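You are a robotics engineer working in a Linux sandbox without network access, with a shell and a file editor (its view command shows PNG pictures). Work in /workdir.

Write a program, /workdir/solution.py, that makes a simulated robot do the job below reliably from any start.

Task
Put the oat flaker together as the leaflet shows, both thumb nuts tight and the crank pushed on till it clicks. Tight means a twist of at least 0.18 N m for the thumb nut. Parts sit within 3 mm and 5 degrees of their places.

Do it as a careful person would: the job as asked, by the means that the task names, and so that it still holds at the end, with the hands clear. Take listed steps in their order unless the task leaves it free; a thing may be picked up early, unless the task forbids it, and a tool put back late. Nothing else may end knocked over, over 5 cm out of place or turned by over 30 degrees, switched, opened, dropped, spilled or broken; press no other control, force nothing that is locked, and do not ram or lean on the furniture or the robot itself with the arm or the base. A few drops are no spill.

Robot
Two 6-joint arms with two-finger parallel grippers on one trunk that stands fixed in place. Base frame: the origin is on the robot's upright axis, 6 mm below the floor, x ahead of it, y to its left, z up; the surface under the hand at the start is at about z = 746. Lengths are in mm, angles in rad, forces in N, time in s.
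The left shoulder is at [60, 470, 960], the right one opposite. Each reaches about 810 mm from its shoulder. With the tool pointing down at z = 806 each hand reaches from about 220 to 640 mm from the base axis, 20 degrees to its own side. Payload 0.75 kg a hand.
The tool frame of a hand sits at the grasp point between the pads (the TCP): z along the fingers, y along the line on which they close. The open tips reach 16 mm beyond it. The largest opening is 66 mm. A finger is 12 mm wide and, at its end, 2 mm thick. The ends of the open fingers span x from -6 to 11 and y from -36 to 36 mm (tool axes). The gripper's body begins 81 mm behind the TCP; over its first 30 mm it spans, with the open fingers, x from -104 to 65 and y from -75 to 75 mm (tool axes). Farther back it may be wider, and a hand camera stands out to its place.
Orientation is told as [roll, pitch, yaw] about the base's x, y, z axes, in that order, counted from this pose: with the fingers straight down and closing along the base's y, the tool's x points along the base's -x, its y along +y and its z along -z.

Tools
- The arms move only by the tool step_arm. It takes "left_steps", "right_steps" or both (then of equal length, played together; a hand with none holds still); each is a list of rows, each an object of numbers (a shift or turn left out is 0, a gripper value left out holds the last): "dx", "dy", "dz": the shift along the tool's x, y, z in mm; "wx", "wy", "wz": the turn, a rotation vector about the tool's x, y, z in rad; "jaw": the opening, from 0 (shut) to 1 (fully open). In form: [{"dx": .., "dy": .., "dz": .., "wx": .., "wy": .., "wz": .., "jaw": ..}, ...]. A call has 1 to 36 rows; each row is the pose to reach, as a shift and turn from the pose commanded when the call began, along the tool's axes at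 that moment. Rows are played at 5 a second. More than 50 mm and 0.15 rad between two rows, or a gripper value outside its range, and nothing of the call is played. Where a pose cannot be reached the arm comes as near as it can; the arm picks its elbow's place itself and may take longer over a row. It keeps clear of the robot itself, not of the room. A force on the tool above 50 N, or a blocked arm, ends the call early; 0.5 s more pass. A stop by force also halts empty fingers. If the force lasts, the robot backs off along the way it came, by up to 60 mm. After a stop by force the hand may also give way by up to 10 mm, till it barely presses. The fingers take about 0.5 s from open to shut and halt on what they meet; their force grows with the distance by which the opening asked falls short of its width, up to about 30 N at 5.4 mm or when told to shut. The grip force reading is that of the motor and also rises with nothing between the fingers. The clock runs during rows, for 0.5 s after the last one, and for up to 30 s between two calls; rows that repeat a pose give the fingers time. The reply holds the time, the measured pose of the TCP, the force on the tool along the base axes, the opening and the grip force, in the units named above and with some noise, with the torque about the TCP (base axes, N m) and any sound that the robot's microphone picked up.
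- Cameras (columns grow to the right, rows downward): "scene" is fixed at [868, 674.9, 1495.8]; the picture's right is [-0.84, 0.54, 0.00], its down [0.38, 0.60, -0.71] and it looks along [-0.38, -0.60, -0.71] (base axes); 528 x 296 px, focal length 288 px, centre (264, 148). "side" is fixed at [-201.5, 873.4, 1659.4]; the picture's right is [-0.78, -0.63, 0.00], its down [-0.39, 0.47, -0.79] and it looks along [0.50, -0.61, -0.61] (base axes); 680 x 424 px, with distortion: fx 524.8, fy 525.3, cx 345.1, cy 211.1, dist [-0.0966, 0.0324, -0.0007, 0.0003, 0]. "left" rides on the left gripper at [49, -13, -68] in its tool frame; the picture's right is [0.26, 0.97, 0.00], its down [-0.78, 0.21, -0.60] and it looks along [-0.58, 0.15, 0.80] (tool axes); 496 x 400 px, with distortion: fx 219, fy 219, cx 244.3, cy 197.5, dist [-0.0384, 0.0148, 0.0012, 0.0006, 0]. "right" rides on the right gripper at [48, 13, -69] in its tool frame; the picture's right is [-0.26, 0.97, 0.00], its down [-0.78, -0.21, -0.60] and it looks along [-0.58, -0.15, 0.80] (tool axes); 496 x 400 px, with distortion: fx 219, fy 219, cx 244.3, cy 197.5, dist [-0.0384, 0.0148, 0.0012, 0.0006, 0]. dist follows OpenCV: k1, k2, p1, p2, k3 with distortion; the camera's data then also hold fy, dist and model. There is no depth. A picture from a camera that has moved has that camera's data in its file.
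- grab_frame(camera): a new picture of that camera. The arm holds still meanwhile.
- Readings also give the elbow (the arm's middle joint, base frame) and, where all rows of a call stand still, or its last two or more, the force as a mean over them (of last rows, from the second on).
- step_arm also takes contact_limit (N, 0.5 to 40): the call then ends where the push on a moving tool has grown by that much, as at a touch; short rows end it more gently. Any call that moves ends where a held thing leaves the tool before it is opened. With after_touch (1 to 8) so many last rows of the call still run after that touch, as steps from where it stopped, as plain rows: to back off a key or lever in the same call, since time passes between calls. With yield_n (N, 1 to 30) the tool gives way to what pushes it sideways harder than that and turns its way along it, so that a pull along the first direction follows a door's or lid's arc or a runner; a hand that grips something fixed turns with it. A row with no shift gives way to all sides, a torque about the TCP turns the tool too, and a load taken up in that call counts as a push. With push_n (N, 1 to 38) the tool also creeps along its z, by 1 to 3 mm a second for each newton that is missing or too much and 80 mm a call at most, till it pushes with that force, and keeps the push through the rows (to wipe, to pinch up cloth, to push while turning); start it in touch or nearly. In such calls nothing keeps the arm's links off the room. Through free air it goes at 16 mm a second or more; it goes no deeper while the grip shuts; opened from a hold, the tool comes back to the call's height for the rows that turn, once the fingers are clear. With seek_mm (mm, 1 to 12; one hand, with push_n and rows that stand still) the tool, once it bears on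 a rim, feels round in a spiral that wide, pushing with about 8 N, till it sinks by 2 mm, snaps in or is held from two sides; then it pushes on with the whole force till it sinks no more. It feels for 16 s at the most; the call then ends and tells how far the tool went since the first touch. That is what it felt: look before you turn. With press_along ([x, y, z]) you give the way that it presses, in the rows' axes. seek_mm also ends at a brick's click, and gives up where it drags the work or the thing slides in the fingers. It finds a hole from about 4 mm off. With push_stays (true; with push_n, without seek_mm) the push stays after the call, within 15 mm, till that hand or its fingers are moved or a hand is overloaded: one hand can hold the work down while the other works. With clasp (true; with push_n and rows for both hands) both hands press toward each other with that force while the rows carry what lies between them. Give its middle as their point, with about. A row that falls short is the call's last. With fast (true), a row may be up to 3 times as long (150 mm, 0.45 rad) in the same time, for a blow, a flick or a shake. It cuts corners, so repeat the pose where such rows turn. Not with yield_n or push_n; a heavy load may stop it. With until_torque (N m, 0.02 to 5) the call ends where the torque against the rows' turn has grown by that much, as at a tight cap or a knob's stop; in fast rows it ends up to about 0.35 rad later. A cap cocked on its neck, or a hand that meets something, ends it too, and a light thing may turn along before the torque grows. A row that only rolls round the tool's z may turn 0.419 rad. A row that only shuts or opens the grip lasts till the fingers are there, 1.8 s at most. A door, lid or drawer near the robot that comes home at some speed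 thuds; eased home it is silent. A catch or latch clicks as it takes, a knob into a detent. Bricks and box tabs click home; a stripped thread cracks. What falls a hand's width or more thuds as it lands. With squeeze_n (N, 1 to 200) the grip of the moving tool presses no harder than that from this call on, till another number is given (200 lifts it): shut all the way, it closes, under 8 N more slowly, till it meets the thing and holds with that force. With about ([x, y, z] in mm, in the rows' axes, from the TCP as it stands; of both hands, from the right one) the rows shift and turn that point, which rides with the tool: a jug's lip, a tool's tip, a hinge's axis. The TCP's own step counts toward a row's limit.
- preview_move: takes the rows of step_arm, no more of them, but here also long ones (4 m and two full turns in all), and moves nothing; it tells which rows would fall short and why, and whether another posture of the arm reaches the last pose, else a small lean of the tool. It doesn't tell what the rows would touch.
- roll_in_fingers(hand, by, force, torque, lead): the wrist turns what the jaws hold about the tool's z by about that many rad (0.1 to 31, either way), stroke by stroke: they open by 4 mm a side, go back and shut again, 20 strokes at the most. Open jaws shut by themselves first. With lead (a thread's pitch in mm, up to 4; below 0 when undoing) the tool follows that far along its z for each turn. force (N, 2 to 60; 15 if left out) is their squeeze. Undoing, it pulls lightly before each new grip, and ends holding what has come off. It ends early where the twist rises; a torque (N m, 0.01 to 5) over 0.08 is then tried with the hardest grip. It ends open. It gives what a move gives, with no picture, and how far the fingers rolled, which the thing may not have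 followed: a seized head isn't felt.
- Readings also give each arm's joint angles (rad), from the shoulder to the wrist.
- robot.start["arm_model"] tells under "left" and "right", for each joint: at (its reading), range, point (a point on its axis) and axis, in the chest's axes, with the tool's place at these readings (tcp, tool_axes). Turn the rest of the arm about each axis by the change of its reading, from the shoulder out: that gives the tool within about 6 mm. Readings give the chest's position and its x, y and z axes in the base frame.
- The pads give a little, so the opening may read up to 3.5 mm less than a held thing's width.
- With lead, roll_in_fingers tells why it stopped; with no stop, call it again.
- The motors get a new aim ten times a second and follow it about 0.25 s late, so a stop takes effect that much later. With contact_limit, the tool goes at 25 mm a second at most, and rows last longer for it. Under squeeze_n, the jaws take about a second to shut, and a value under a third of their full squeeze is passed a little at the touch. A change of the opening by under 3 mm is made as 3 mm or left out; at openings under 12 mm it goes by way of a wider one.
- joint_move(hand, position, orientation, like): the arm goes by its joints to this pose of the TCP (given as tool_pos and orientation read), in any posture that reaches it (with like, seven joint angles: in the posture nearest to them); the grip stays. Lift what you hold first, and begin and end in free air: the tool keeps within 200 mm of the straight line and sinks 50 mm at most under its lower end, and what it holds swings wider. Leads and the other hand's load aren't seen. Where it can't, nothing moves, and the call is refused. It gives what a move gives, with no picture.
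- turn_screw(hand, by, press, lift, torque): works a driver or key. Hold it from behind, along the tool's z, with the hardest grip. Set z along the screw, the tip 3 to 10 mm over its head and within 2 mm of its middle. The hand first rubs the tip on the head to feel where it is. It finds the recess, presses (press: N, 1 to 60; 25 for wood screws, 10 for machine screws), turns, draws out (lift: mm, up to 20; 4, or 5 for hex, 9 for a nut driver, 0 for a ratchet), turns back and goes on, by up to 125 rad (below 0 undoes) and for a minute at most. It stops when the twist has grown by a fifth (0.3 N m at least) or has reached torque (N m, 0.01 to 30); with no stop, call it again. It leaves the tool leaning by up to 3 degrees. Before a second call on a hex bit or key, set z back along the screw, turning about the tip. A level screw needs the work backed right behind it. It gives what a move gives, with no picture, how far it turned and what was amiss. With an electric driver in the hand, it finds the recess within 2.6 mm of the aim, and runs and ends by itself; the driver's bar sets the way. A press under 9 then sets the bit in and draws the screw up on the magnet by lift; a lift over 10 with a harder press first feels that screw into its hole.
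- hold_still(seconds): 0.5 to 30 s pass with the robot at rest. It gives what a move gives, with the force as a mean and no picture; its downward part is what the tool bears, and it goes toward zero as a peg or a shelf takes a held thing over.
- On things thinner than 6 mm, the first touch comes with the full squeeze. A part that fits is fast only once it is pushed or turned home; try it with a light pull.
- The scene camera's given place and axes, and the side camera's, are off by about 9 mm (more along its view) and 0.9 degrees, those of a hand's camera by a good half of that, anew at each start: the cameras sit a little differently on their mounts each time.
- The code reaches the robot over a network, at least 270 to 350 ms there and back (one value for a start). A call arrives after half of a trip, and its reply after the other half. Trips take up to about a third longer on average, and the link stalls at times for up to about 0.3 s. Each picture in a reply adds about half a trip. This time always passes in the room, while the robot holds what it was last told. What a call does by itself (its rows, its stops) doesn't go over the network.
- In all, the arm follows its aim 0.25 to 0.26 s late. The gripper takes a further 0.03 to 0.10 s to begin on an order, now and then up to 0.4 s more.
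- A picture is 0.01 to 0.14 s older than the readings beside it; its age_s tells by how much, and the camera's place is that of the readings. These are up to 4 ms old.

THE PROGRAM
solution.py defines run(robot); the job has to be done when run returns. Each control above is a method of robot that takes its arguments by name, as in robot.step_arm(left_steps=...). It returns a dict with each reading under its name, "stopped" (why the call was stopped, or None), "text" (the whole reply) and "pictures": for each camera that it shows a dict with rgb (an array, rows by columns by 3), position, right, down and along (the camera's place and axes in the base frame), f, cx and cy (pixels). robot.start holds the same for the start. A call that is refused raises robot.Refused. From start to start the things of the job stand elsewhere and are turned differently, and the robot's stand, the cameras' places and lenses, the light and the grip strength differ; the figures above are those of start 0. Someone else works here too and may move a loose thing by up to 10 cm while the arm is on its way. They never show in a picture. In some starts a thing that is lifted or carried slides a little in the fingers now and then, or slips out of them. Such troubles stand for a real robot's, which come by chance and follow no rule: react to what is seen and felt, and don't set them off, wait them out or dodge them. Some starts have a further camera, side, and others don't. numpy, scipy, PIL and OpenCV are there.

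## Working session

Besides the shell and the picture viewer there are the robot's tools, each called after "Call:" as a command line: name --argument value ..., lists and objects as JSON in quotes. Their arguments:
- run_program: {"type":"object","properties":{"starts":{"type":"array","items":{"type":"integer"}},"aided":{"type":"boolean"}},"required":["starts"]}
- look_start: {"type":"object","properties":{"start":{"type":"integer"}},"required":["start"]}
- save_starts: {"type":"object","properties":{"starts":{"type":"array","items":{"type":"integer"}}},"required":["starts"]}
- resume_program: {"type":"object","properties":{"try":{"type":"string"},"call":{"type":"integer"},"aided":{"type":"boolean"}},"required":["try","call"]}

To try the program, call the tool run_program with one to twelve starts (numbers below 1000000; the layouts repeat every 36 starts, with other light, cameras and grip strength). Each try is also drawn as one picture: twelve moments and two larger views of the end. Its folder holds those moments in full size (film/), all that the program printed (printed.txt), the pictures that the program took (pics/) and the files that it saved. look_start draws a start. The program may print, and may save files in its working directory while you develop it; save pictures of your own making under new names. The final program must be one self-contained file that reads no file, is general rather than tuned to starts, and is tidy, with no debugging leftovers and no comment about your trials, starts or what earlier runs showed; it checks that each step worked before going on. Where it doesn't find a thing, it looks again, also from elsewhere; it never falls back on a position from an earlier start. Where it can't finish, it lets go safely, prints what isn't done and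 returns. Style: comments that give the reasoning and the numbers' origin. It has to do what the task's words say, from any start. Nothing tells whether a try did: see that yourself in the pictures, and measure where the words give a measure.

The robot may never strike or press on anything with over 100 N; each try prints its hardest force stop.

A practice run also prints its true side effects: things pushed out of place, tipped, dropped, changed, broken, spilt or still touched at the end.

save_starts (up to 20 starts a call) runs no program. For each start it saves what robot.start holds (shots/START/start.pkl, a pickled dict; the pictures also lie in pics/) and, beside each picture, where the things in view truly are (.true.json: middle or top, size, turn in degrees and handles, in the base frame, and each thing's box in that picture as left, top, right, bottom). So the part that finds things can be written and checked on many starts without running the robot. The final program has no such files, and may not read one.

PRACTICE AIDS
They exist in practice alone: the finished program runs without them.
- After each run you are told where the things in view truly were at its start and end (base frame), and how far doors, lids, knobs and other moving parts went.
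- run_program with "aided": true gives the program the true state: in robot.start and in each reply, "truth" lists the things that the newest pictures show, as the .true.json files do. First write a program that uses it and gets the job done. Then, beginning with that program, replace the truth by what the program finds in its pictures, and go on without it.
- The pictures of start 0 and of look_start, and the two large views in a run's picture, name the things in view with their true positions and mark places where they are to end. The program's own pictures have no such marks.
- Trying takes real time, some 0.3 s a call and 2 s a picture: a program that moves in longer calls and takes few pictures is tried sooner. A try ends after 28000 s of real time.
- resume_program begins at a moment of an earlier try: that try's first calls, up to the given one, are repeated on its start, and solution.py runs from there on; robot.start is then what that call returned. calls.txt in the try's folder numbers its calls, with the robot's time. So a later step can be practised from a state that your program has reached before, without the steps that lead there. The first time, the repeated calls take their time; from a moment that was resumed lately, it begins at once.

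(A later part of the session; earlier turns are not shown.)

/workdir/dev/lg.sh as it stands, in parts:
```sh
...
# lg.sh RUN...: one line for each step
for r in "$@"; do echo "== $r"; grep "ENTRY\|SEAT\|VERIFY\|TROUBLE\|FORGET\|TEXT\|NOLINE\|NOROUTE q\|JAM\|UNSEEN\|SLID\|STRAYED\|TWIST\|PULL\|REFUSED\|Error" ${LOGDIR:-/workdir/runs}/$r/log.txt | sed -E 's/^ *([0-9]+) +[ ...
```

Call:
run_program --starts '[1,4,5,7,9,11,12,13,15,17,19,21]' --aided true

```text
start 1: the program ran to its end; ended at 706 s after 231 calls; force stops 0; side effects: none; picture: runs/035_start1/film.png
truly, at the start (base frame, mm): flaker side middle [536.0, 425.0, 793.0], turned -82.0 degrees; bearing block middle [590.0, 306.0, 747.0], turned 164.0 degrees; bearing clamp middle [456.0, 161.0, 741.0], turned -95.0 degrees; flaker side middle [544.0, 368.0, 793.0], turned -82.0 degrees; bearing block middle [639.0, 354.0, 743.0], turned -170.0 degrees; bearing clamp middle [413.0, 262.0, 745.0], turned 15.0 degrees; flake cup middle [428.0, 420.0, 763.0], turned -123.0 degrees; top plate middle [358.0, 252.0, 744.0], turned -82.0 degrees; flaker brush middle [432.0, 334.0, 794.0], turned -82.0 degrees; short roller middle [411.0, -304.0, 759.0], turned -173.0 degrees; long roller middle [484.0, -307.0, 759.0], turned -173.0 degrees; hopper middle [609.0, -256.0, 779.0], turned -83.0 degrees; hopper lid middle [643.0, -393.0, 756.0], turned 148.0 degrees; thumb nut middle [512.0, 273.0, 746.0], turned -76.0 degrees; thumb nut middle [283.0, 288.0, 742.0], turned -63.0 degrees; crank middle [456.0, -436.0, 748.0], turned 7.0 degrees
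truly, at the end (base frame, mm): flaker side middle [528.0, -36.0, 806.0], turned -81.0 degrees; bearing block middle [510.0, 72.0, 842.0], turned 99.0 degrees; bearing clamp middle [456.0, 161.0, 741.0], turned -95.0 degrees; flaker side middle [511.0, 71.0, 806.0], turned -81.0 degrees; bearing block middle [656.0, 274.0, 743.0], turned -171.0 degrees; bearing clamp middle [413.0, 262.0, 745.0], turned 15.0 degrees; flake cup middle [521.0, 17.0, 776.0], turned -40.0 degrees; top plate middle [358.0, 252.0, 744.0], turned -82.0 degrees; flaker brush middle [432.0, 334.0, 794.0], turned -82.0 degrees; short roller middle [411.0, -304.0, 759.0], turned -173.0 degrees; long roller middle [484.0, -307.0, 759.0], turned -173.0 degrees; hopper middle [609.0, -256.0, 779.0], turned -83.0 degrees; hopper lid middle [643.0, -393.0, 756.0], turned 148.0 degrees; thumb nut middle [512.0, 273.0, 746.0], turned -76.0 degrees; thumb nut middle [283.0, 288.0, 742.0], turned -63.0 degrees; crank middle [456.0, -436.0, 748.0], turned 7.0 degrees
Not fitted: right block, short roller, long roller, left clamp, right clamp, plate, left nut, right nut, hopper, lid, crank, brush

start 4: the program ran to its end; ended at 3403 s after 1481 calls; force stops 0; side effects: none; picture: runs/035_start4/film.png
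truly, at the start (base frame, mm): flaker side middle [614.0, 247.0, 795.0], turned -98.0 degrees; bearing block middle [607.0, 120.0, 749.0], turned -98.0 degrees; bearing clamp middle [523.0, 119.0, 747.0], turned -57.0 degrees; flaker side middle [606.0, 189.0, 795.0], turned -98.0 degrees; bearing block middle [598.0, 56.0, 749.0], turned -98.0 degrees; bearing clamp middle [491.0, 71.0, 747.0], turned -98.0 degrees; flake cup middle [486.0, 256.0, 765.0], turned -177.0 degrees; top plate middle [393.0, 129.0, 746.0], turned -98.0 degrees; flaker brush middle [487.0, 188.0, 796.0], turned -98.0 degrees; short roller middle [310.0, -359.0, 760.0], turned 167.0 degrees; long roller middle [379.0, -386.0, 760.0], turned 167.0 degrees; hopper middle [535.0, -346.0, 781.0], turned -146.0 degrees; hopper lid middle [491.0, -513.0, 758.0], turned -103.0 degrees; thumb nut middle [405.0, 333.0, 745.0], turned -160.0 degrees; thumb nut middle [339.0, 269.0, 743.0], turned -89.0 degrees; crank middle [309.0, -499.0, 750.0], turned -13.0 degrees
truly, at the end (base frame, mm): flaker side middle [494.0, -87.0, 808.0], turned 82.0 degrees; bearing block middle [495.0, -87.0, 845.0], turned 82.0 degrees; bearing clamp middle [479.0, -196.0, 863.0], turned 81.0 degrees; flaker side middle [479.0, -197.0, 808.0], turned -98.0 degrees; bearing block middle [480.0, -197.0, 845.0], turned -97.0 degrees; bearing clamp middle [494.0, -87.0, 863.0], turned -101.0 degrees; flake cup middle [488.0, -142.0, 777.0], turned 56.0 degrees; top plate middle [487.0, -141.0, 877.0], turned -97.0 degrees; flaker brush middle [487.0, 188.0, 796.0], turned -98.0 degrees; short roller middle [504.0, -146.0, 849.0], turned 173.0 degrees; long roller middle [469.0, -148.0, 849.0], turned -8.0 degrees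; hopper middle [535.0, -346.0, 781.0], turned -146.0 degrees; hopper lid middle [491.0, -513.0, 758.0], turned -103.0 degrees; thumb nut middle [651.0, -50.0, 743.0], turned 21.0 degrees; thumb nut middle [503.0, -103.0, 896.0], turned 29.0 degrees; crank middle [309.0, -499.0, 750.0], turned -13.0 degrees
capped

start 5: the program ran to its end; ended at 1853 s after 714 calls; force stops 0; side effects: none; picture: runs/035_start5/film.png
truly, at the start (base frame, mm): flaker side middle [576.0, 358.0, 805.0], turned -93.0 degrees; bearing block middle [549.0, 107.0, 753.0], turned 85.0 degrees; bearing clamp middle [473.0, 235.0, 756.0], turned -93.0 degrees; flaker side middle [574.0, 299.0, 805.0], turned -93.0 degrees; bearing block middle [578.0, 166.0, 758.0], turned -93.0 degrees; bearing clamp middle [292.0, 171.0, 751.0], turned -179.0 degrees; flake cup middle [420.0, 375.0, 774.0], turned -105.0 degrees; top plate middle [367.0, 220.0, 755.0], turned -93.0 degrees; flaker brush middle [455.0, 286.0, 805.0], turned -93.0 degrees; short roller middle [319.0, -277.0, 770.0], turned -179.0 degrees; long roller middle [393.0, -288.0, 770.0], turned -179.0 degrees; hopper middle [490.0, -229.0, 790.0], turned -82.0 degrees; hopper lid middle [491.0, -409.0, 767.0], turned -17.0 degrees; thumb nut middle [573.0, 239.0, 757.0], turned 134.0 degrees; thumb nut middle [301.0, 420.0, 752.0], turned -107.0 degrees; crank middle [350.0, -414.0, 759.0], turned 1.0 degrees
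truly, at the end (base frame, mm): flaker side middle [487.0, 11.0, 817.0], turned -94.0 degrees; bearing block middle [480.0, -99.0, 854.0], turned -93.0 degrees; bearing clamp middle [487.0, 11.0, 872.0], turned 83.0 degrees; flaker side middle [480.0, -99.0, 817.0], turned 86.0 degrees; bearing block middle [486.0, 11.0, 854.0], turned -94.0 degrees; bearing clamp middle [480.0, -100.0, 872.0], turned 86.0 degrees; flake cup middle [484.0, -44.0, 787.0], turned 7.0 degrees; top plate middle [483.0, -45.0, 886.0], turned 86.0 degrees; flaker brush middle [438.0, 41.0, 824.0], turned 9.0 degrees; short roller middle [501.0, -44.0, 859.0], turned -3.0 degrees; long roller middle [466.0, -54.0, 859.0], turned 177.0 degrees; hopper middle [483.0, -45.0, 921.0], turned -58.0 degrees; hopper lid middle [483.0, -44.0, 975.0], turned -126.0 degrees; thumb nut middle [487.0, 10.0, 902.0], turned 175.0 degrees; thumb nut middle [480.0, -99.0, 902.0], turned 85.0 degrees; crank middle [463.0, -147.0, 823.0], turned -2.0 degrees
The oat flaker is together

start 7: the program ran to its end; ended at 3403 s after 1241 calls; force stops 0; side effects: none; picture: runs/035_start7/film.png
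truly, at the start (base frame, mm): flaker side middle [509.0, 395.0, 799.0], turned -87.0 degrees; bearing block middle [525.0, 268.0, 752.0], turned -87.0 degrees; bearing clamp middle [417.0, 263.0, 750.0], turned -87.0 degrees; flaker side middle [512.0, 336.0, 799.0], turned -87.0 degrees; bearing block middle [528.0, 204.0, 752.0], turned -87.0 degrees; bearing clamp middle [411.0, 190.0, 750.0], turned -121.0 degrees; flake cup middle [410.0, 372.0, 768.0], turned 16.0 degrees; top plate middle [313.0, 238.0, 749.0], turned -87.0 degrees; flaker brush middle [395.0, 313.0, 799.0], turned -87.0 degrees; short roller middle [342.0, -286.0, 764.0], turned -173.0 degrees; long roller middle [416.0, -288.0, 764.0], turned -173.0 degrees; hopper middle [538.0, -195.0, 785.0], turned 76.0 degrees; hopper lid middle [518.0, -370.0, 761.0], turned -178.0 degrees; thumb nut middle [503.0, 477.0, 746.0], turned -177.0 degrees; thumb nut middle [288.0, 387.0, 751.0], turned 179.0 degrees; crank middle [389.0, -418.0, 753.0], turned 7.0 degrees
truly, at the end (base frame, mm): flaker side middle [482.0, -39.0, 812.0], turned 94.0 degrees; bearing block middle [475.0, 71.0, 848.0], turned -86.0 degrees; bearing clamp middle [482.0, -40.0, 866.0], turned 93.0 degrees; flaker side middle [475.0, 70.0, 812.0], turned -86.0 degrees; bearing block middle [482.0, -38.0, 848.0], turned -86.0 degrees; bearing clamp middle [475.0, 71.0, 866.0], turned -86.0 degrees; flake cup middle [479.0, 15.0, 781.0], turned 58.0 degrees; top plate middle [478.0, 16.0, 881.0], turned -86.0 degrees; flaker brush middle [398.0, 311.0, 799.0], turned -87.0 degrees; short roller middle [496.0, 19.0, 853.0], turned 4.0 degrees; long roller middle [462.0, 1.0, 853.0], turned 4.0 degrees; hopper middle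 [479.0, 16.0, 916.0], turned 52.0 degrees; hopper lid middle [479.0, 16.0, 970.0], turned -66.0 degrees; thumb nut middle [475.0, 71.0, 896.0], turned 63.0 degrees; thumb nut middle [483.0, -39.0, 896.0], turned -167.0 degrees; crank middle [498.0, -178.0, 755.0], turned 112.0 degrees
capped

start 9: the program ran to its end; ended at 2229 s after 807 calls; force stops 0; side effects: none; picture: runs/035_start9/film.png
truly, at the start (base frame, mm): flaker side middle [531.0, 396.0, 804.0], turned -84.0 degrees; bearing block middle [622.0, 406.0, 753.0], turned -154.0 degrees; bearing clamp middle [275.0, 238.0, 752.0], turned -170.0 degrees; flaker side middle [537.0, 338.0, 804.0], turned -84.0 degrees; bearing block middle [442.0, 130.0, 753.0], turned -89.0 degrees; bearing clamp middle [558.0, 284.0, 756.0], turned -27.0 degrees; flake cup middle [419.0, 375.0, 774.0], turned -84.0 degrees; top plate middle [346.0, 231.0, 755.0], turned -84.0 degrees; flaker brush middle [423.0, 309.0, 805.0], turned -84.0 degrees; short roller middle [391.0, -317.0, 770.0], turned -173.0 degrees; long roller middle [465.0, -320.0, 770.0], turned -173.0 degrees; hopper middle [558.0, -234.0, 790.0], turned -71.0 degrees; hopper lid middle [610.0, -401.0, 767.0], turned -83.0 degrees; thumb nut middle [345.0, 441.0, 753.0], turned -28.0 degrees; thumb nut middle [451.0, 206.0, 757.0], turned -115.0 degrees; crank middle [436.0, -448.0, 759.0], turned 7.0 degrees
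truly, at the end (base frame, mm): flaker side middle [499.0, -67.0, 817.0], turned -87.0 degrees; bearing block middle [500.0, -66.0, 853.0], turned -86.0 degrees; bearing clamp middle [500.0, -66.0, 871.0], turned -87.0 degrees; flaker side middle [493.0, 42.0, 817.0], turned -87.0 degrees; bearing block middle [493.0, 42.0, 853.0], turned -87.0 degrees; bearing clamp middle [493.0, 41.0, 871.0], turned 94.0 degrees; flake cup middle [496.0, -13.0, 787.0], turned -23.0 degrees; top plate middle [496.0, -12.0, 885.0], turned -87.0 degrees; flaker brush middle [441.0, 66.0, 823.0], turned 9.0 degrees; short roller middle [514.0, -10.0, 858.0], turned 3.0 degrees; long roller middle [481.0, -27.0, 858.0], turned -177.0 degrees; hopper middle [496.0, -12.0, 919.0], turned -96.0 degrees; hopper lid middle [496.0, -11.0, 973.0], turned -80.0 degrees; thumb nut middle [493.0, 42.0, 901.0], turned 81.0 degrees; thumb nut middle [499.0, -67.0, 901.0], turned 46.0 degrees; crank middle [486.0, -119.0, 823.0], turned 59.0 degrees
The oat flaker is together

start 11: the program ran to its end; ended at 2004 s after 755 calls; force stops 0; side effects: none; picture: runs/035_start11/film.png
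truly, at the start (base frame, mm): flaker side middle [487.0, 441.0, 808.0], turned -81.0 degrees; bearing block middle [516.0, 321.0, 763.0], turned -81.0 degrees; bearing clamp middle [441.0, 311.0, 762.0], turned -157.0 degrees; flaker side middle [496.0, 385.0, 808.0], turned -81.0 degrees; bearing block middle [321.0, 159.0, 759.0], turned 114.0 degrees; bearing clamp middle [394.0, 233.0, 762.0], turned 46.0 degrees; flake cup middle [379.0, 414.0, 779.0], turned -81.0 degrees; top plate middle [316.0, 269.0, 761.0], turned -81.0 degrees; flaker brush middle [387.0, 350.0, 809.0], turned -81.0 degrees; short roller middle [394.0, -251.0, 775.0], turned -173.0 degrees; long roller middle [466.0, -253.0, 775.0], turned -173.0 degrees; hopper middle [588.0, -202.0, 795.0], turned -83.0 degrees; hopper lid middle [573.0, -353.0, 772.0], turned -179.0 degrees; thumb nut middle [221.0, 408.0, 758.0], turned 177.0 degrees; thumb nut middle [265.0, 470.0, 758.0], turned -84.0 degrees; crank middle [439.0, -379.0, 764.0], turned 7.0 degrees
truly, at the end (base frame, mm): flaker side middle [491.0, -26.0, 821.0], turned -86.0 degrees; bearing block middle [483.0, 81.0, 856.0], turned -85.0 degrees; bearing clamp middle [482.0, 81.0, 873.0], turned 96.0 degrees; flaker side middle [482.0, 81.0, 821.0], turned 95.0 degrees; bearing block middle [491.0, -26.0, 856.0], turned 95.0 degrees; bearing clamp middle [491.0, -26.0, 873.0], turned -85.0 degrees; flake cup middle [487.0, 28.0, 791.0], turned -31.0 degrees; top plate middle [487.0, 28.0, 887.0], turned 94.0 degrees; flaker brush middle [432.0, 103.0, 827.0], turned -2.0 degrees; short roller middle [504.0, 32.0, 860.0], turned 5.0 degrees; long roller middle [472.0, 12.0, 860.0], turned -175.0 degrees; hopper middle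 [487.0, 28.0, 921.0], turned -103.0 degrees; hopper lid middle [487.0, 29.0, 973.0], turned -52.0 degrees; thumb nut middle [491.0, -25.0, 902.0], turned -34.0 degrees; thumb nut middle [483.0, 81.0, 902.0], turned 11.0 degrees; crank middle [478.0, -78.0, 826.0], turned -178.0 degrees
The oat flaker is together

start 12: the program ran to its end; ended at 1787 s after 672 calls; force stops 0; side effects: none; picture: runs/035_start12/film.png
truly, at the start (base frame, mm): flaker side middle [500.0, 463.0, 808.0], turned -81.0 degrees; bearing block middle [540.0, 328.0, 763.0], turned 128.0 degrees; bearing clamp middle [425.0, 325.0, 761.0], turned -81.0 degrees; flaker side middle [509.0, 406.0, 808.0], turned -81.0 degrees; bearing block middle [539.0, 280.0, 763.0], turned -81.0 degrees; bearing clamp middle [435.0, 263.0, 761.0], turned -81.0 degrees; flake cup middle [391.0, 436.0, 778.0], turned -81.0 degrees; top plate middle [327.0, 290.0, 760.0], turned -81.0 degrees; flaker brush middle [398.0, 371.0, 809.0], turned -81.0 degrees; short roller middle [386.0, -245.0, 774.0], turned -170.0 degrees; long roller middle [459.0, -244.0, 774.0], turned -170.0 degrees; hopper middle [599.0, -150.0, 794.0], turned 93.0 degrees; hopper lid middle [590.0, -329.0, 771.0], turned 30.0 degrees; thumb nut middle [237.0, 401.0, 757.0], turned 11.0 degrees; thumb nut middle [341.0, 501.0, 757.0], turned -174.0 degrees; crank middle [438.0, -372.0, 764.0], turned 10.0 degrees
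truly, at the end (base frame, mm): flaker side middle [483.0, 111.0, 821.0], turned 99.0 degrees; bearing block middle [483.0, 111.0, 856.0], turned -81.0 degrees; bearing clamp middle [500.0, 5.0, 874.0], turned 99.0 degrees; flaker side middle [500.0, 4.0, 821.0], turned -81.0 degrees; bearing block middle [501.0, 4.0, 857.0], turned -81.0 degrees; bearing clamp middle [483.0, 110.0, 874.0], turned 99.0 degrees; flake cup middle [493.0, 58.0, 791.0], turned -25.0 degrees; top plate middle [492.0, 57.0, 888.0], turned 99.0 degrees; flaker brush middle [398.0, 371.0, 809.0], turned -81.0 degrees; short roller middle [509.0, 58.0, 861.0], turned 9.0 degrees; long roller middle [477.0, 44.0, 861.0], turned 9.0 degrees; hopper middle [599.0, -150.0, 794.0], turned 93.0 degrees; hopper lid middle [590.0, -330.0, 771.0], turned 30.0 degrees; thumb nut middle [483.0, 110.0, 903.0], turned -1.0 degrees; thumb nut middle [706.0, -82.0, 757.0], turned 58.0 degrees; crank middle [438.0, -372.0, 764.0], turned 10.0 degrees
Not fitted: right nut, hopper, lid, crank, brush

start 13: the program ran to its end; ended at 362 s after 122 calls; force stops 0; side effects: none; picture: runs/035_start13/film.png
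truly, at the start (base frame, mm): flaker side middle [556.0, 360.0, 793.0], turned -93.0 degrees; bearing block middle [558.0, 230.0, 746.0], turned -93.0 degrees; bearing clamp middle [437.0, 223.0, 744.0], turned 115.0 degrees; flaker side middle [552.0, 300.0, 793.0], turned -93.0 degrees; bearing block middle [573.0, 169.0, 746.0], turned 80.0 degrees; bearing clamp middle [279.0, 115.0, 739.0], turned 99.0 degrees; flake cup middle [439.0, 356.0, 762.0], turned -93.0 degrees; top plate middle [343.0, 223.0, 743.0], turned -93.0 degrees; flaker brush middle [433.0, 289.0, 794.0], turned -93.0 degrees; short roller middle [289.0, -338.0, 758.0], turned 176.0 degrees; long roller middle [362.0, -355.0, 758.0], turned 176.0 degrees; hopper middle [476.0, -282.0, 779.0], turned -48.0 degrees; hopper lid middle [485.0, -434.0, 755.0], turned -63.0 degrees; thumb nut middle [476.0, 417.0, 740.0], turned 119.0 degrees; thumb nut middle [638.0, 400.0, 742.0], turned 173.0 degrees; crank middle [310.0, -479.0, 747.0], turned -4.0 degrees
truly, at the end (base frame, mm): flaker side middle [555.0, 360.0, 793.0], turned -93.0 degrees; bearing block middle [558.0, 230.0, 746.0], turned -93.0 degrees; bearing clamp middle [437.0, 223.0, 744.0], turned 115.0 degrees; flaker side middle [552.0, 300.0, 793.0], turned -93.0 degrees; bearing block middle [573.0, 169.0, 746.0], turned 80.0 degrees; bearing clamp middle [279.0, 115.0, 739.0], turned 99.0 degrees; flake cup middle [352.0, 343.0, 762.0], turned -94.0 degrees; top plate middle [342.0, 222.0, 743.0], turned -93.0 degrees; flaker brush middle [432.0, 289.0, 794.0], turned -93.0 degrees; short roller middle [289.0, -338.0, 758.0], turned 176.0 degrees; long roller middle [362.0, -355.0, 758.0], turned 176.0 degrees; hopper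 middle [476.0, -282.0, 779.0], turned -48.0 degrees; hopper lid middle [485.0, -434.0, 755.0], turned -63.0 degrees; thumb nut middle [476.0, 417.0, 740.0], turned 119.0 degrees; thumb nut middle [637.0, 401.0, 742.0], turned 172.0 degrees; crank middle [310.0, -479.0, 747.0], turned -4.0 degrees
Not fitted: cup, left side, right side, left block, right block, short roller, long roller, left clamp, right clamp, plate, left nut, right nut, hopper, lid, crank, brush

start 15: the program ran to its end; ended at 3401 s after 1301 calls; force stops 0; side effects: none; picture: runs/035_start15/film.png
truly, at the start (base frame, mm): flaker side middle [568.0, 335.0, 807.0], turned -93.0 degrees; bearing block middle [567.0, 215.0, 763.0], turned 41.0 degrees; bearing clamp middle [469.0, 220.0, 761.0], turned -93.0 degrees; flaker side middle [565.0, 279.0, 807.0], turned -93.0 degrees; bearing block middle [567.0, 154.0, 763.0], turned -93.0 degrees; bearing clamp middle [367.0, 355.0, 761.0], turned 78.0 degrees; flake cup middle [459.0, 332.0, 778.0], turned -93.0 degrees; top plate middle [369.0, 207.0, 760.0], turned -93.0 degrees; flaker brush middle [453.0, 269.0, 807.0], turned -93.0 degrees; short roller middle [315.0, -292.0, 774.0], turned 173.0 degrees; long roller middle [382.0, -312.0, 774.0], turned 173.0 degrees; hopper middle [479.0, -259.0, 793.0], turned -118.0 degrees; hopper lid middle [499.0, -420.0, 771.0], turned -97.0 degrees; thumb nut middle [635.0, 386.0, 757.0], turned 171.0 degrees; thumb nut middle [295.0, 214.0, 757.0], turned -13.0 degrees; crank middle [327.0, -424.0, 764.0], turned -7.0 degrees
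truly, at the end (base frame, mm): flaker side middle [473.0, -11.0, 819.0], turned -91.0 degrees; bearing block middle [473.0, -11.0, 853.0], turned 89.0 degrees; bearing clamp middle [471.0, -115.0, 870.0], turned 90.0 degrees; flaker side middle [471.0, -115.0, 819.0], turned 89.0 degrees; bearing block middle [471.0, -115.0, 853.0], turned 89.0 degrees; bearing clamp middle [472.0, -11.0, 870.0], turned -91.0 degrees; flake cup middle [472.0, -63.0, 790.0], turned 123.0 degrees; top plate middle [471.0, -63.0, 884.0], turned 89.0 degrees; flaker brush middle [453.0, 269.0, 807.0], turned -93.0 degrees; short roller middle [488.0, -61.0, 858.0], turned -1.0 degrees; long roller middle [456.0, -75.0, 858.0], turned -1.0 degrees; hopper middle [470.0, -63.0, 917.0], turned -74.0 degrees; hopper lid middle [470.0, -63.0, 968.0], turned 82.0 degrees; thumb nut middle [471.0, -115.0, 899.0], turned -57.0 degrees; thumb nut middle [473.0, -11.0, 899.0], turned -85.0 degrees; crank middle [509.0, -223.0, 768.0], turned 172.0 degrees
capped

start 17: the program ran to its end; ended at 2462 s after 955 calls; force stops 0; side effects: none; picture: runs/035_start17/film.png
truly, at the start (base frame, mm): flaker side middle [487.0, 455.0, 796.0], turned -80.0 degrees; bearing block middle [282.0, 156.0, 743.0], turned -81.0 degrees; bearing clamp middle [422.0, 290.0, 746.0], turned 93.0 degrees; flaker side middle [497.0, 396.0, 796.0], turned -80.0 degrees; bearing block middle [540.0, 320.0, 748.0], turned -126.0 degrees; bearing clamp middle [486.0, 250.0, 746.0], turned -74.0 degrees; flake cup middle [348.0, 413.0, 764.0], turned 105.0 degrees; top plate middle [310.0, 273.0, 745.0], turned -80.0 degrees; flaker brush middle [383.0, 358.0, 796.0], turned -80.0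 degrees; short roller middle [376.0, -265.0, 760.0], turned -165.0 degrees; long roller middle [452.0, -257.0, 760.0], turned -165.0 degrees; hopper middle [538.0, -208.0, 781.0], turned 87.0 degrees; hopper lid middle [593.0, -342.0, 757.0], turned -158.0 degrees; thumb nut middle [224.0, 345.0, 745.0], turned -63.0 degrees; thumb nut middle [437.0, 499.0, 744.0], turned 171.0 degrees; crank middle [441.0, -392.0, 749.0], turned 15.0 degrees
truly, at the end (base frame, mm): flaker side middle [484.0, -19.0, 808.0], turned 96.0 degrees; bearing block middle [483.0, -18.0, 846.0], turned 96.0 degrees; bearing clamp middle [471.0, 93.0, 864.0], turned -84.0 degrees; flaker side middle [471.0, 92.0, 808.0], turned 96.0 degrees; bearing block middle [471.0, 92.0, 846.0], turned -84.0 degrees; bearing clamp middle [483.0, -18.0, 863.0], turned -84.0 degrees; flake cup middle [478.0, 38.0, 777.0], turned -173.0 degrees; top plate middle [477.0, 38.0, 878.0], turned 96.0 degrees; flaker brush middle [383.0, 358.0, 796.0], turned -80.0 degrees; short roller middle [495.0, 38.0, 850.0], turned 6.0 degrees; long roller middle [462.0, 21.0, 850.0], turned 6.0 degrees; hopper middle [477.0, 37.0, 914.0], turned 171.0 degrees; hopper lid middle [477.0, 38.0, 968.0], turned -41.0 degrees; thumb nut middle [484.0, -18.0, 894.0], turned 9.0 degrees; thumb nut middle [472.0, 92.0, 894.0], turned 29.0 degrees; crank middle [514.0, -148.0, 749.0], turned 69.0 degrees
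Not fitted: crank, brush

start 19: the program ran to its end; ended at 2778 s after 1069 calls; force stops 0; side effects: none; picture: runs/035_start19/film.png
truly, at the start (base frame, mm): flaker side middle [466.0, 393.0, 796.0], turned -75.0 degrees; bearing block middle [572.0, 327.0, 745.0], turned -174.0 degrees; bearing clamp middle [404.0, 246.0, 748.0], turned -75.0 degrees; flaker side middle [481.0, 336.0, 796.0], turned -75.0 degrees; bearing block middle [532.0, 244.0, 750.0], turned 58.0 degrees; bearing clamp middle [415.0, 196.0, 748.0], turned 86.0 degrees; flake cup middle [358.0, 355.0, 765.0], turned -75.0 degrees; top plate middle [308.0, 201.0, 747.0], turned -75.0 degrees; flaker brush middle [372.0, 290.0, 796.0], turned -75.0 degrees; short roller middle [425.0, -324.0, 761.0], turned -166.0 degrees; long roller middle [499.0, -318.0, 761.0], turned -166.0 degrees; hopper middle [617.0, -252.0, 782.0], turned -76.0 degrees; hopper lid middle [631.0, -406.0, 759.0], turned -33.0 degrees; thumb nut middle [237.0, 195.0, 747.0], turned -8.0 degrees; thumb nut middle [219.0, 259.0, 744.0], turned -73.0 degrees; crank middle [486.0, -449.0, 751.0], turned 14.0 degrees
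truly, at the end (base frame, mm): flaker side middle [482.0, 36.0, 809.0], turned 104.0 degrees; bearing block middle [508.0, -71.0, 845.0], turned -76.0 degrees; bearing clamp middle [508.0, -71.0, 863.0], turned 104.0 degrees; flaker side middle [508.0, -70.0, 809.0], turned -76.0 degrees; bearing block middle [482.0, 35.0, 845.0], turned 104.0 degrees; bearing clamp middle [482.0, 36.0, 863.0], turned -76.0 degrees; flake cup middle [496.0, -16.0, 778.0], turned 44.0 degrees; top plate middle [495.0, -17.0, 877.0], turned 105.0 degrees; flaker brush middle [372.0, 291.0, 796.0], turned -75.0 degrees; short roller middle [511.0, -14.0, 849.0], turned 14.0 degrees; long roller middle [482.0, -35.0, 849.0], turned 14.0 degrees; hopper middle [495.0, -17.0, 912.0], turned -5.0 degrees; hopper lid middle [495.0, -17.0, 965.0], turned -34.0 degrees; thumb nut middle [509.0, -70.0, 893.0], turned 12.0 degrees; thumb nut middle [483.0, 36.0, 893.0], turned -47.0 degrees; crank middle [451.0, -190.0, 746.0], turned -6.0 degrees
Not fitted: crank, brush

start 21: the program ran to its end; ended at 2892 s after 1082 calls; force stops 0; side effects: none; picture: runs/035_start21/film.png
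truly, at the start (base frame, mm): flaker side middle [584.0, 383.0, 792.0], turned -87.0 degrees; bearing block middle [587.0, 270.0, 747.0], turned 83.0 degrees; bearing clamp middle [496.0, 258.0, 746.0], turned -87.0 degrees; flaker side middle [586.0, 327.0, 792.0], turned -87.0 degrees; bearing block middle [616.0, 186.0, 747.0], turned -68.0 degrees; bearing clamp middle [487.0, 350.0, 746.0], turned -108.0 degrees; flake cup middle [392.0, 390.0, 766.0], turned 39.0 degrees; top plate middle [398.0, 235.0, 745.0], turned -87.0 degrees; flaker brush middle [475.0, 306.0, 792.0], turned -87.0 degrees; short roller middle [460.0, -316.0, 759.0], turned -168.0 degrees; long roller middle [530.0, -313.0, 759.0], turned -168.0 degrees; hopper middle [624.0, -284.0, 778.0], turned 16.0 degrees; hopper lid middle [654.0, -405.0, 756.0], turned -60.0 degrees; thumb nut middle [503.0, 471.0, 742.0], turned -178.0 degrees; thumb nut middle [628.0, 474.0, 742.0], turned -11.0 degrees; crank middle [514.0, -438.0, 748.0], turned 12.0 degrees
truly, at the end (base frame, mm): flaker side middle [549.0, 53.0, 804.0], turned -91.0 degrees; bearing block middle [548.0, -52.0, 839.0], turned -91.0 degrees; bearing clamp middle [548.0, 54.0, 855.0], turned 90.0 degrees; flaker side middle [547.0, -51.0, 804.0], turned -91.0 degrees; bearing block middle [548.0, 53.0, 839.0], turned -90.0 degrees; bearing clamp middle [547.0, -52.0, 855.0], turned 89.0 degrees; flake cup middle [549.0, 1.0, 775.0], turned 132.0 degrees; top plate middle [548.0, 2.0, 869.0], turned 90.0 degrees; flaker brush middle [475.0, 306.0, 792.0], turned -87.0 degrees; short roller middle [565.0, -1.0, 843.0], turned 0.0 degrees; long roller middle [532.0, -10.0, 843.0], turned -1.0 degrees; hopper middle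 [548.0, 2.0, 902.0], turned -27.0 degrees; hopper lid middle [548.0, 2.0, 953.0], turned 31.0 degrees; thumb nut middle [549.0, 53.0, 884.0], turned -105.0 degrees; thumb nut middle [547.0, -51.0, 884.0], turned -104.0 degrees; crank middle [560.0, -197.0, 749.0], turned 85.0 degrees
Not fitted: crank, brush
```

```bash
cd /workdir; cat dev/tr.sh; W=130 dev/tr.sh 035_start{1,4,5,7,9,11,12,13,15,17,19,21} 2>&1 | cut -c1-140 | head -230
```

```text
#!/bin/bash
# tr.sh RUN...: only what went wrong (retries, jams, troubles), repeats folded
for r in "$@"; do echo "== $r"; grep -E "ENTRY [a-z ]* [1-9] depth|TROUBLE|FORGET|TEXT|NOLINE|JAM|UNSEEN|SLID|STRAYED|TWIST False|PULL|REFUSED|Error|VERIFY.*(False|None)" /workdir/runs/$r/log.txt | grep -v "heard: snap" | sed -E 's/^ *([0-9]+) +[0-9.]+ +/\1 /; s/ +/ /g; s/\[ /[/g; s/(NOLINE).*/\1/; s/(VERIFY.*(False|None)).*/\1/; s/; the commanded pose.*//; s/TEXT step_arm //; s/TROUBLE /!/; s/ depth .*\// /; s/ of [0-9.]*$//' | awk '{n=$1; $1=""; if(seen[$0]++<2) printf "%s%s; ",n,substr($0,1,110)}END{print ""}' | cut -c1-${W:-900}; done
== 035_start1
178 JAM left block 42.18 34.21; 190 FORGET block; 190 !things are not where they were; 194 FORGET block; 194 !no grip takes a bloc
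== 035_start4
165 stopped in row 4 (right hand): the held thing left the tool; 165 !the side has left the fingers; 167 FORGET side; 270 JAM left
== 035_start5
131 JAM right side 127.75 118.12; 626 stopped in row 7 (right hand): the held thing left the tool; 626 !the crank has left the fin
== 035_start7
394 UNSEEN nut [None, None]; 659 ENTRY hopper 1 9.8; 674 stopped in row 7 (right hand): the held thing left the tool; 674 !the lid
== 035_start9
361 JAM right clamp 23.53 16.98; 363 UNSEEN clamp [None]; 376 !the fingers closed to 0 mm on the plate; 380 FORGET plate; 380 !thi
== 035_start11
463 !the fingers have lost the left nut; 466 VERIFY left nut None; 466 VERIFY left nut None; 
== 035_start12
303 JAM right clamp 10.59 3.00; 508 heard: thud; 510 VERIFY right nut False; 510 VERIFY right nut False; 516 FORGET nut; 516 !the 
== 035_start13
51 FORGET cup; 51 !things are not where they were; 61 !the fingers closed to 50 mm on the cup; 69 !the fingers closed to 49 mm on 
== 035_start15
154 JAM right side 113.47 107.98; 361 JAM right clamp 23.47 17.98; 366 JAM right clamp 8.37 3.00; 410 UNSEEN nut [None]; 429 ENTRY
== 035_start17
139 JAM right side 128.38 118.33; 144 JAM right side 100.53 95.32; 336 JAM plate 11.19 0.00; 726 FORGET crank; 726 !the crank is n
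== 035_start19
71 ENTRY cup 1 2.4; 80 ENTRY cup 2 1.3; 88 ENTRY cup 3 0.7; 89 !the cup doesn't find its way in; 144 JAM left side 116.04 111.19; 
== 035_start21
84 JAM left side 120.60 106.01; 814 FORGET crank; 814 !the crank is not in its seat; 851 FORGET crank; 851 !the crank is not in it
```

```bash
cd /workdir && W=1500 dev/tr.sh 035_start{1,4,5,7,9,11,12,13,15,17,19,21} 2>&1
```

```text
== 035_start1
178 JAM left block 42.18 34.21; 190 FORGET block; 190 !things are not where they were; 194 FORGET block; 194 !no grip takes a block to its place; 198 !no grip takes a block to its place; 
== 035_start4
165 stopped in row 4 (right hand): the held thing left the tool; 165 !the side has left the fingers; 167 FORGET side; 270 JAM left block 43.28 37.89; 404 stopped in row 4 (right hand): the held thing left the tool; 404 !the clamp has left the fingers; 406 FORGET clamp; 544 VERIFY left nut False; 544 VERIFY left nut False; 550 FORGET nut; 550 !the left nut is not in its seat; 765 FORGET nut; 765 !the left nut is not in its seat; 942 !no grip takes a nut to its place; 1130 !no grip takes a nut to its place; 
== 035_start5
131 JAM right side 127.75 118.12; 626 stopped in row 7 (right hand): the held thing left the tool; 626 !the crank has left the fingers; 628 FORGET crank; 661 ENTRY crank 1 4.9; 
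== 035_start7
394 UNSEEN nut [None, None]; 659 ENTRY hopper 1 9.8; 674 stopped in row 7 (right hand): the held thing left the tool; 674 !the lid has left the fingers; 676 FORGET lid; 681 FORGET lid; 681 !no grip takes a lid to its place; 731 heard: thud; 741 FORGET crank; 741 !the crank is not in its seat; 786 !the crank is not in its seat; 788 FORGET crank; 788 !things are not where they were; 993 !no crank is to be seen; 1141 !no crank is to be seen; 
== 035_start9
361 JAM right clamp 23.53 16.98; 363 UNSEEN clamp [None]; 376 !the fingers closed to 0 mm on the plate; 380 FORGET plate; 380 !things are not where they were; 
== 035_start11
463 !the fingers have lost the left nut; 466 VERIFY left nut None; 466 VERIFY left nut None; 
== 035_start12
303 JAM right clamp 10.59 3.00; 508 heard: thud; 510 VERIFY right nut False; 510 VERIFY right nut False; 516 FORGET nut; 516 !the right nut is not in its seat; 643 FORGET nut; 643 !no grip takes a nut to its place; 647 !no grip takes a nut to its place; 
== 035_start13
51 FORGET cup; 51 !things are not where they were; 61 !the fingers closed to 50 mm on the cup; 69 !the fingers closed to 49 mm on the cup; 77 !the fingers closed to 49 mm on the cup; 93 !the fingers closed to 50 mm on the cup; 
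== 035_start15
154 JAM right side 113.47 107.98; 361 JAM right clamp 23.47 17.98; 366 JAM right clamp 8.37 3.00; 410 UNSEEN nut [None]; 429 ENTRY left nut 1 7.4; 802 heard: thud; 812 FORGET crank; 812 !the crank is not in its seat; 854 FORGET crank; 854 !the crank is not in its seat; 902 heard: thud; 1144 !no crank is to be seen; 1288 !no crank is to be seen; 
== 035_start17
139 JAM right side 128.38 118.33; 144 JAM right side 100.53 95.32; 336 JAM plate 11.19 0.00; 726 FORGET crank; 726 !the crank is not in its seat; 770 heard: thud; 780 FORGET crank; 780 !the crank is not in its seat; 809 heard: thud; 821 !things are not where they were; 
== 035_start19
71 ENTRY cup 1 2.4; 80 ENTRY cup 2 1.3; 88 ENTRY cup 3 0.7; 89 !the cup doesn't find its way in; 144 JAM left side 116.04 111.19; 399 JAM right clamp 23.82 19.73; 407 VERIFY right clamp None; 815 FORGET crank; 815 !the crank is not in its seat; 873 FORGET crank; 873 !the crank is not in its seat; 977 heard: thud; 1018 heard: thud; 
== 035_start21
84 JAM left side 120.60 106.01; 814 FORGET crank; 814 !the crank is not in its seat; 851 FORGET crank; 851 !the crank is not in its seat; 
```

```bash
cd /workdir && grep -c SOFTPRESS runs/035_start*/log.txt; for s in 5 9 11; do grep -E "PRESS|ENTRY crank" runs/035_start$s/log.txt | cut -c1-120; done; awk '$1>=716 && $1<=735' runs/035_start7/log.txt | grep -v "match" | cut -c1-170
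```

```text
runs/035_start1/log.txt:0
runs/035_start11/log.txt:0
runs/035_start12/log.txt:0
runs/035_start13/log.txt:0
runs/035_start15/log.txt:0
runs/035_start17/log.txt:6
runs/035_start19/log.txt:6
runs/035_start21/log.txt:7
runs/035_start4/log.txt:0
runs/035_start5/log.txt:1
runs/035_start7/log.txt:2
runs/035_start9/log.txt:0
 654 1703.1 ENTRY crank 0 depth 3.8/3.8/3.7 of 10.0
 661 1715.1 ENTRY crank 1 depth 4.0/4.0/4.9 of 10.0
 662 1717.5 SOFTPRESS
 663 1719.3 PRESS 6 False [-18.67 -84.03 102.04] 21.20
 685 1780.2 PRESS 14 True [ -13.89 -110.88   90.61] 0.00
 776 2147.8 ENTRY crank 0 depth 1.9/4.7/8.9 of 10.0
 778 2151.7 PRESS 8 False [-15.97 -80.78 103.44] 20.60
 779 2153.6 PRESS 11 True [-15.4  -79.3  103.65] 20.60
 723 1925.6 ENTRY crank 0 depth 5.5/5.5/9.1 of 10.0
 725 1929.7 PRESS 8 False [-17.13 -80.69  99.64] 20.20
 726 1931.5 PRESS 11 False [-16.73 -80.61  99.52] 20.20
 727 1933.3 PRESS 14 True [-16.31 -79.48  99.96] 20.20
 716 1987.7   move left v42 to [466.9 117.5 865.4] err [-0.5 -2.1 -0.3] [ 0.4  0.1 -0. ] w 0.0 F [-8.2, 3.2, 5.2]
 717 1987.7 PIC 168 left
 717 1987.7   TRUTH crank [508.0, -118.0, 854.0] yaw 4.00 tilt 90 [842.0, 865.0]
 718 1990.4   move left v6 to [468.3 103.3 864.7] err [ 0.4 -0.6 -1.2] [0.5 0.3 0. ] w 0.0 F [-9.7, 5.2, 4.0]
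 719 1993.1   move left v2 to [469.9  96.3 864. ] err [ 1.3  3.4 -2. ] [0.6 0.5 0.2] w 0.0 F [-11.5, 7.1, 5.8]
 720 1994.5 BRACE left [ 1.45  1.44 -2.08] [-0.19 -0.98 -0.09] -1.66
 721 1996.0   move right v6 to [477.5 -89.2 866.5] err [ 0.3 -0.1  0.3] [-0.1  0.1 -0.2] w 20.8 F [-11.0, -8.7, 0.7]
 722 1996.0 PIC 169 right
 722 1996.0   TRUTH crank [506.0, -112.0, 853.0] yaw 4.00 tilt 90 [842.0, 864.0]
 722 1996.0   load [-1.44  0.16 12.8 ] doubt [0.26 0.17 0.46 0.27 0.28 0.18]
 723 1998.1   move right v6 to [478.3 -87.6 865.7] err [ 1.2 -1.5 -0.2] [ 0.1  0.2 -0.2] w 20.8 F [-10.8, -8.7, -0.3]
 724 1999.4   move right v6 to [476.3 -85.7 865. ] err [-0.9  0.4 -0.9] [-0.3 -0.1  0.3] w 20.8 F [-1.9, -2.4, -1.6]
 725 2000.8   move right v6 to [477.1 -86.  865.3] err [-0.1  0.  -0.6] [-0.1 -0.1 -0.1] w 20.8 F [-2.1, -0.6, -3.7]
 726 2003.3   move right v2 to [478.  -80.5 866.4] err [ 1.5 -3.4  0.4] [ 0.2 -0.2 -0.4] w 20.8 F [-13.6, -12.0, 1.2]
 727 2005.8    at [ -2.24 -11.32   1.32]
 728 2007.7   move right v2 to [474.8 -73.3 866.9] err [ 0.9 -1.  -0.3] [-0.  -0.  -0.1] w 20.8 F [14.2, 10.1, -3.9]
 728 2007.7 ENTRY crank 0 depth 1.5/6.5/8.9 of 10.0
 729 2009.7   move right v2 to [474.5 -69.7 867. ] err [ 0.9 -1.4 -0.3] [-0.  -0.1  0. ] w 20.8 F [-12.1, -9.8, -0.7]
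 729 2009.7 SOFTPRESS
 730 2011.7 PRESS 6 False [-18.41 -83.77 103.69] 20.80
 731 2013.5 TEXT step_arm heard: thud
 731 2013.5   grip right 36.8 -> 36.8
 732 2016.8   move right v6 to [473.5 -76.4 920.3] err [ 0.1 -0.6 -0.8] [-0.2 -0.   0.1] w 36.8 F [0.2, -0.2, -4.2]
 733 2019.1   move left v6 to [468.6 119.  865.2] err [ 0.5 -1.4  1.3] [ 0.4 -0.1 -0.3] w 0.0 F [10.4, -4.2, -7.4]
 734 2026.5   move left v42 to [ 341.6  375.3 1070. ] err [ 1.6 -0.7  0. ] [ 0.2  0.3 -0.4] w 0.0 F [8.2, -3.7, 3.5]
 735 2026.5 PIC 170 right
 735 2026.5   TRUTH crank [395.0, -93.0, 748.0] yaw 125.00 tilt 90 [737.0, 760.0]
```

```bash
cd /workdir; for s in 5 7 15 17 19 21; do echo == $s; grep -E "PRESS [0-9]|ENTRY crank|thud|TAKE crank|VERIFY crank True|TROUBLE.*crank" runs/035_start$s/log.txt | sed -E 's/ +/ /g' | cut -c1-100 | head -24; done
```

```text
== 5
 617 1619.7 TAKE crank right cost 0.3 tilt 22 w 21.1 spot None
 626 1642.0 TROUBLE the crank has left the fingers
 633 1655.1 TAKE crank right cost 0.5 tilt 22 w 21.1 spot None
 654 1703.1 ENTRY crank 0 depth 3.8/3.8/3.7 of 10.0
 661 1715.1 ENTRY crank 1 depth 4.0/4.0/4.9 of 10.0
 663 1719.3 PRESS 6 False [-18.67 -84.03 102.04] 21.20
 668 1732.4 VERIFY crank True up 3.4 aside 1.9 angle 8.3
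 668 1732.4 VERIFY crank True up 3.3 aside 1.9 angle 8.2
 668 1732.4 VERIFY crank True up 3.2 aside 1.8 angle 8.2
 671 1742.9 VERIFY crank True up 2.0 aside 3.5 angle 1.9
 685 1780.2 PRESS 14 True [ -13.89 -110.88 90.61] 0.00
 690 1793.8 VERIFY crank True up -0.4 aside 0.1 angle 0.4
== 7
 706 1957.2 TAKE crank right cost 0.3 tilt 22 w 21.1 spot None
 728 2007.7 ENTRY crank 0 depth 1.5/6.5/8.9 of 10.0
 730 2011.7 PRESS 6 False [-18.41 -83.77 103.69] 20.80
 731 2013.5 TEXT step_arm heard: thud
 741 2046.6 TROUBLE the crank is not in its seat
 745 2055.1 TAKE crank right cost 5.4 tilt 15 w 21.1 spot None
 772 2135.8 ENTRY crank 0 depth 2.2/7.0/8.8 of 10.0
 774 2139.9 PRESS 6 False [-30.13 -84.88 94.53] 21.00
 779 2154.6 VERIFY crank True up 0.8 aside 0.8 angle 5.1
 786 2180.4 TROUBLE the crank is not in its seat
 786 2180.4 TAKE crank right cost 1.2 tilt 33 w 21.1 spot None
 993 2739.0 TROUBLE no crank is to be seen
1141 3132.2 TROUBLE no crank is to be seen
== 15
 776 2047.1 TAKE crank right cost 0.5 tilt 23 w 20.0 spot None
 796 2092.1 ENTRY crank 0 depth 2.1/6.7/9.3 of 10.0
 798 2095.7 PRESS 8 False [-18.4 -79.11 98.62] 19.80
 799 2097.6 PRESS 11 False [-18.65 -78.31 98.12] 19.80
 800 2099.5 PRESS 14 False [-18.64 -78.21 97.83] 19.80
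 801 2101.3 PRESS 17 False [-18.24 -78.4 97.83] 19.80
 802 2103.0 TEXT step_arm heard: thud
 812 2135.1 TROUBLE the crank is not in its seat
 816 2144.1 TAKE crank right cost 1.0 tilt 15 w 20.0 spot None
 838 2192.1 ENTRY crank 0 depth 3.8/3.8/4.9 of 10.0
 840 2196.5 PRESS 8 False [-18.28 -89.46 93.68] 19.50
 841 2198.3 PRESS 11 False [-18.3 -89.16 93.67] 19.50
 842 2200.1 PRESS 14 False [-17.77 -85.76 93.32] 19.20
 843 2202.0 PRESS 17 False [-18.88 -81.23 93.58] 19.20
 854 2237.1 TROUBLE the crank is not in its seat
 858 2246.2 TAKE crank right cost 4.2 tilt 0 w 20.0 spot [ 521. -344. 761.]
 875 2283.8 TAKE crank right cost 3.5 tilt 22 w 20.0 spot None
 896 2334.0 ENTRY crank 0 depth 5.1/5.1/8.2 of 10.0
 898 2337.8 PRESS 8 False [-16.97 -77.54 97.94] 19.80
 899 2339.8 PRESS 11 False [-16.86 -77.37 98.01] 19.80
 900 2341.6 PRESS 14 False [-16.88 -77.56 97.62] 19.80
 901 2343.4 PRESS 17 False [-16.58 -77.47 98. ] 19.80
 902 2345.2 TEXT step_arm heard: thud
 912 2379.0 TROUBLE the crank is not in its seat
== 17
 693 1812.4 TAKE crank right cost 0.3 tilt 22 w 21.4 spot None
 713 1856.4 ENTRY crank 0 depth -0.9/7.0/8.3 of 10.0
 715 1860.4 PRESS 6 False [-23.25 -84.12 104.55] 21.50
 726 1894.8 TROUBLE the crank is not in its seat
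 730 1902.6 TAKE crank right cost 4.8 tilt 8 w 21.4 spot [ 457. -224. 750.]
 746 1937.6 TAKE crank right cost 0.3 tilt 22 w 21.4 spot None
 767 1986.5 ENTRY crank 0 depth -0.1/7.7/9.6 of 10.0
 769 1990.3 PRESS 6 False [-22.25 -84.18 103.37] 21.50
 770 1992.0 TEXT step_arm heard: thud
 780 2024.4 TROUBLE the crank is not in its seat
 784 2032.2 TAKE crank right cost 2.1 tilt 27 w 21.4 spot None
 806 2078.8 ENTRY crank 0 depth 1.9/7.7/10.4 of 10.0
 808 2082.6 PRESS 6 False [-18.52 -90.54 103.11] 21.10
 809 2084.2 TEXT step_arm heard: thud
 816 2106.3 VERIFY crank True up -3.3 aside 5.9 angle 12.9
 819 2115.8 TROUBLE the crank is not in its seat
 819 2115.8 TAKE crank right cost 1.7 tilt 40 w 21.4 spot None
 825 2128.1 TAKE crank right cost 0.4 tilt 7 w 21.4 spot None
 845 2176.2 ENTRY crank 0 depth 2.1/8.5/7.8 of 10.0
 847 2180.2 PRESS 6 False [-25.5 -87.54 102.78] 21.50
 858 2214.9 TROUBLE the crank is not in its seat
 862 2222.8 TAKE crank right cost 3.7 tilt 8 w 21.4 spot [328. -58. 745.]
 878 2259.7 TAKE crank right cost 0.6 tilt 15 w 21.4 spot None
 900 2311.8 ENTRY crank 0 depth 2.0/8.1/9.1 of 10.0
== 19
 779 2052.2 TAKE crank right cost 0.4 tilt 22 w 21.0 spot None
 802 2100.8 ENTRY crank 0 depth -0.8/7.2/8.2 of 10.0
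 804 2104.7 PRESS 6 False [-16.64 -83.28 102.42] 20.70
 815 2139.2 TROUBLE the crank is not in its seat
 819 2147.7 TAKE crank right cost 6.1 tilt 15 w 21.0 spot [ 340. -131. 745.]
 837 2192.9 TAKE crank right cost 0.3 tilt 24 w 21.0 spot None
 860 2243.4 ENTRY crank 0 depth 0.3/8.6/8.6 of 10.0
 862 2247.3 PRESS 6 False [-17.37 -82.16 103.62] 20.70
 873 2282.0 TROUBLE the crank is not in its seat
 877 2290.5 TAKE crank right cost 6.3 tilt 7 w 21.0 spot [ 352. -179. 745.]
 893 2334.4 TAKE crank right cost 0.3 tilt 24 w 21.0 spot None
 917 2385.1 ENTRY crank 0 depth 1.1/9.4/10.4 of 10.0
 919 2388.8 PRESS 6 False [-18.13 -83.14 102.62] 20.70
 930 2423.1 TROUBLE the crank is not in its seat
 934 2430.9 TAKE crank right cost 5.2 tilt 1 w 21.0 spot [ 352. -179. 745.]
 952 2485.9 TAKE crank right cost 0.3 tilt 23 w 21.0 spot None
 974 2533.5 ENTRY crank 0 depth 0.1/7.2/8.7 of 10.0
 976 2537.3 PRESS 6 False [-18.81 -82.46 101.72] 20.70
 977 2539.0 TEXT step_arm heard: thud
 987 2570.6 TROUBLE the crank is not in its seat
 991 2578.5 TAKE crank right cost 5.3 tilt 17 w 21.0 spot None
1015 2636.8 ENTRY crank 0 depth 4.3/4.3/8.4 of 10.0
1017 2640.7 PRESS 6 False [-24.98 -84.27 95.48] 20.10
1018 2642.4 TEXT step_arm heard: thud
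== 21
 780 2117.7 TAKE crank right cost 1.2 tilt 15 w 20.0 spot None
 801 2168.9 ENTRY crank 0 depth 4.6/4.6/10.0 of 10.0
 803 2172.6 PRESS 6 False [-19.05 -78.11 98.43] 19.80
 814 2205.9 TROUBLE the crank is not in its seat
 818 2214.9 TAKE crank right cost 1.2 tilt 18 w 20.0 spot None
 838 2268.9 ENTRY crank 0 depth 4.0/4.0/9.6 of 10.0
 840 2272.6 PRESS 6 False [-21.15 -81.43 96.66] 19.80
 851 2305.3 TROUBLE the crank is not in its seat
 855 2313.3 TAKE crank right cost 1.9 tilt 33 w 20.0 spot None
 877 2365.1 ENTRY crank 0 depth 2.6/10.4/10.2 of 10.0
 879 2368.9 PRESS 6 False [-17.95 -79.89 99.57] 19.80
 890 2403.8 TROUBLE the crank is not in its seat
 894 2412.2 TAKE crank right cost 0.5 tilt 15 w 20.0 spot None
 917 2469.8 ENTRY crank 0 depth -0.2/2.5/8.7 of 10.0
 919 2473.8 PRESS 6 False [-23.14 -83.22 91.14] 19.70
 931 2512.4 TROUBLE the crank is not in its seat
 939 2532.1 TAKE crank right cost 3.4 tilt 5 w 20.0 spot [ 405. -132. 743.]
 955 2566.1 TAKE crank right cost 0.3 tilt 23 w 20.0 spot None
 978 2619.5 ENTRY crank 0 depth 2.3/9.4/9.4 of 10.0
 980 2623.5 PRESS 6 False [-23.01 -79.78 96.94] 19.80
 991 2657.9 TROUBLE the crank is not in its seat
 995 2667.1 TAKE crank right cost 6.6 tilt 0 w 20.0 spot [421. -56. 743.]
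1010 2705.4 TAKE crank right cost 0.4 tilt 24 w 20.0 spot None
1030 2753.5 ENTRY crank 0 depth 3.6/3.6/7.9 of 10.0
```

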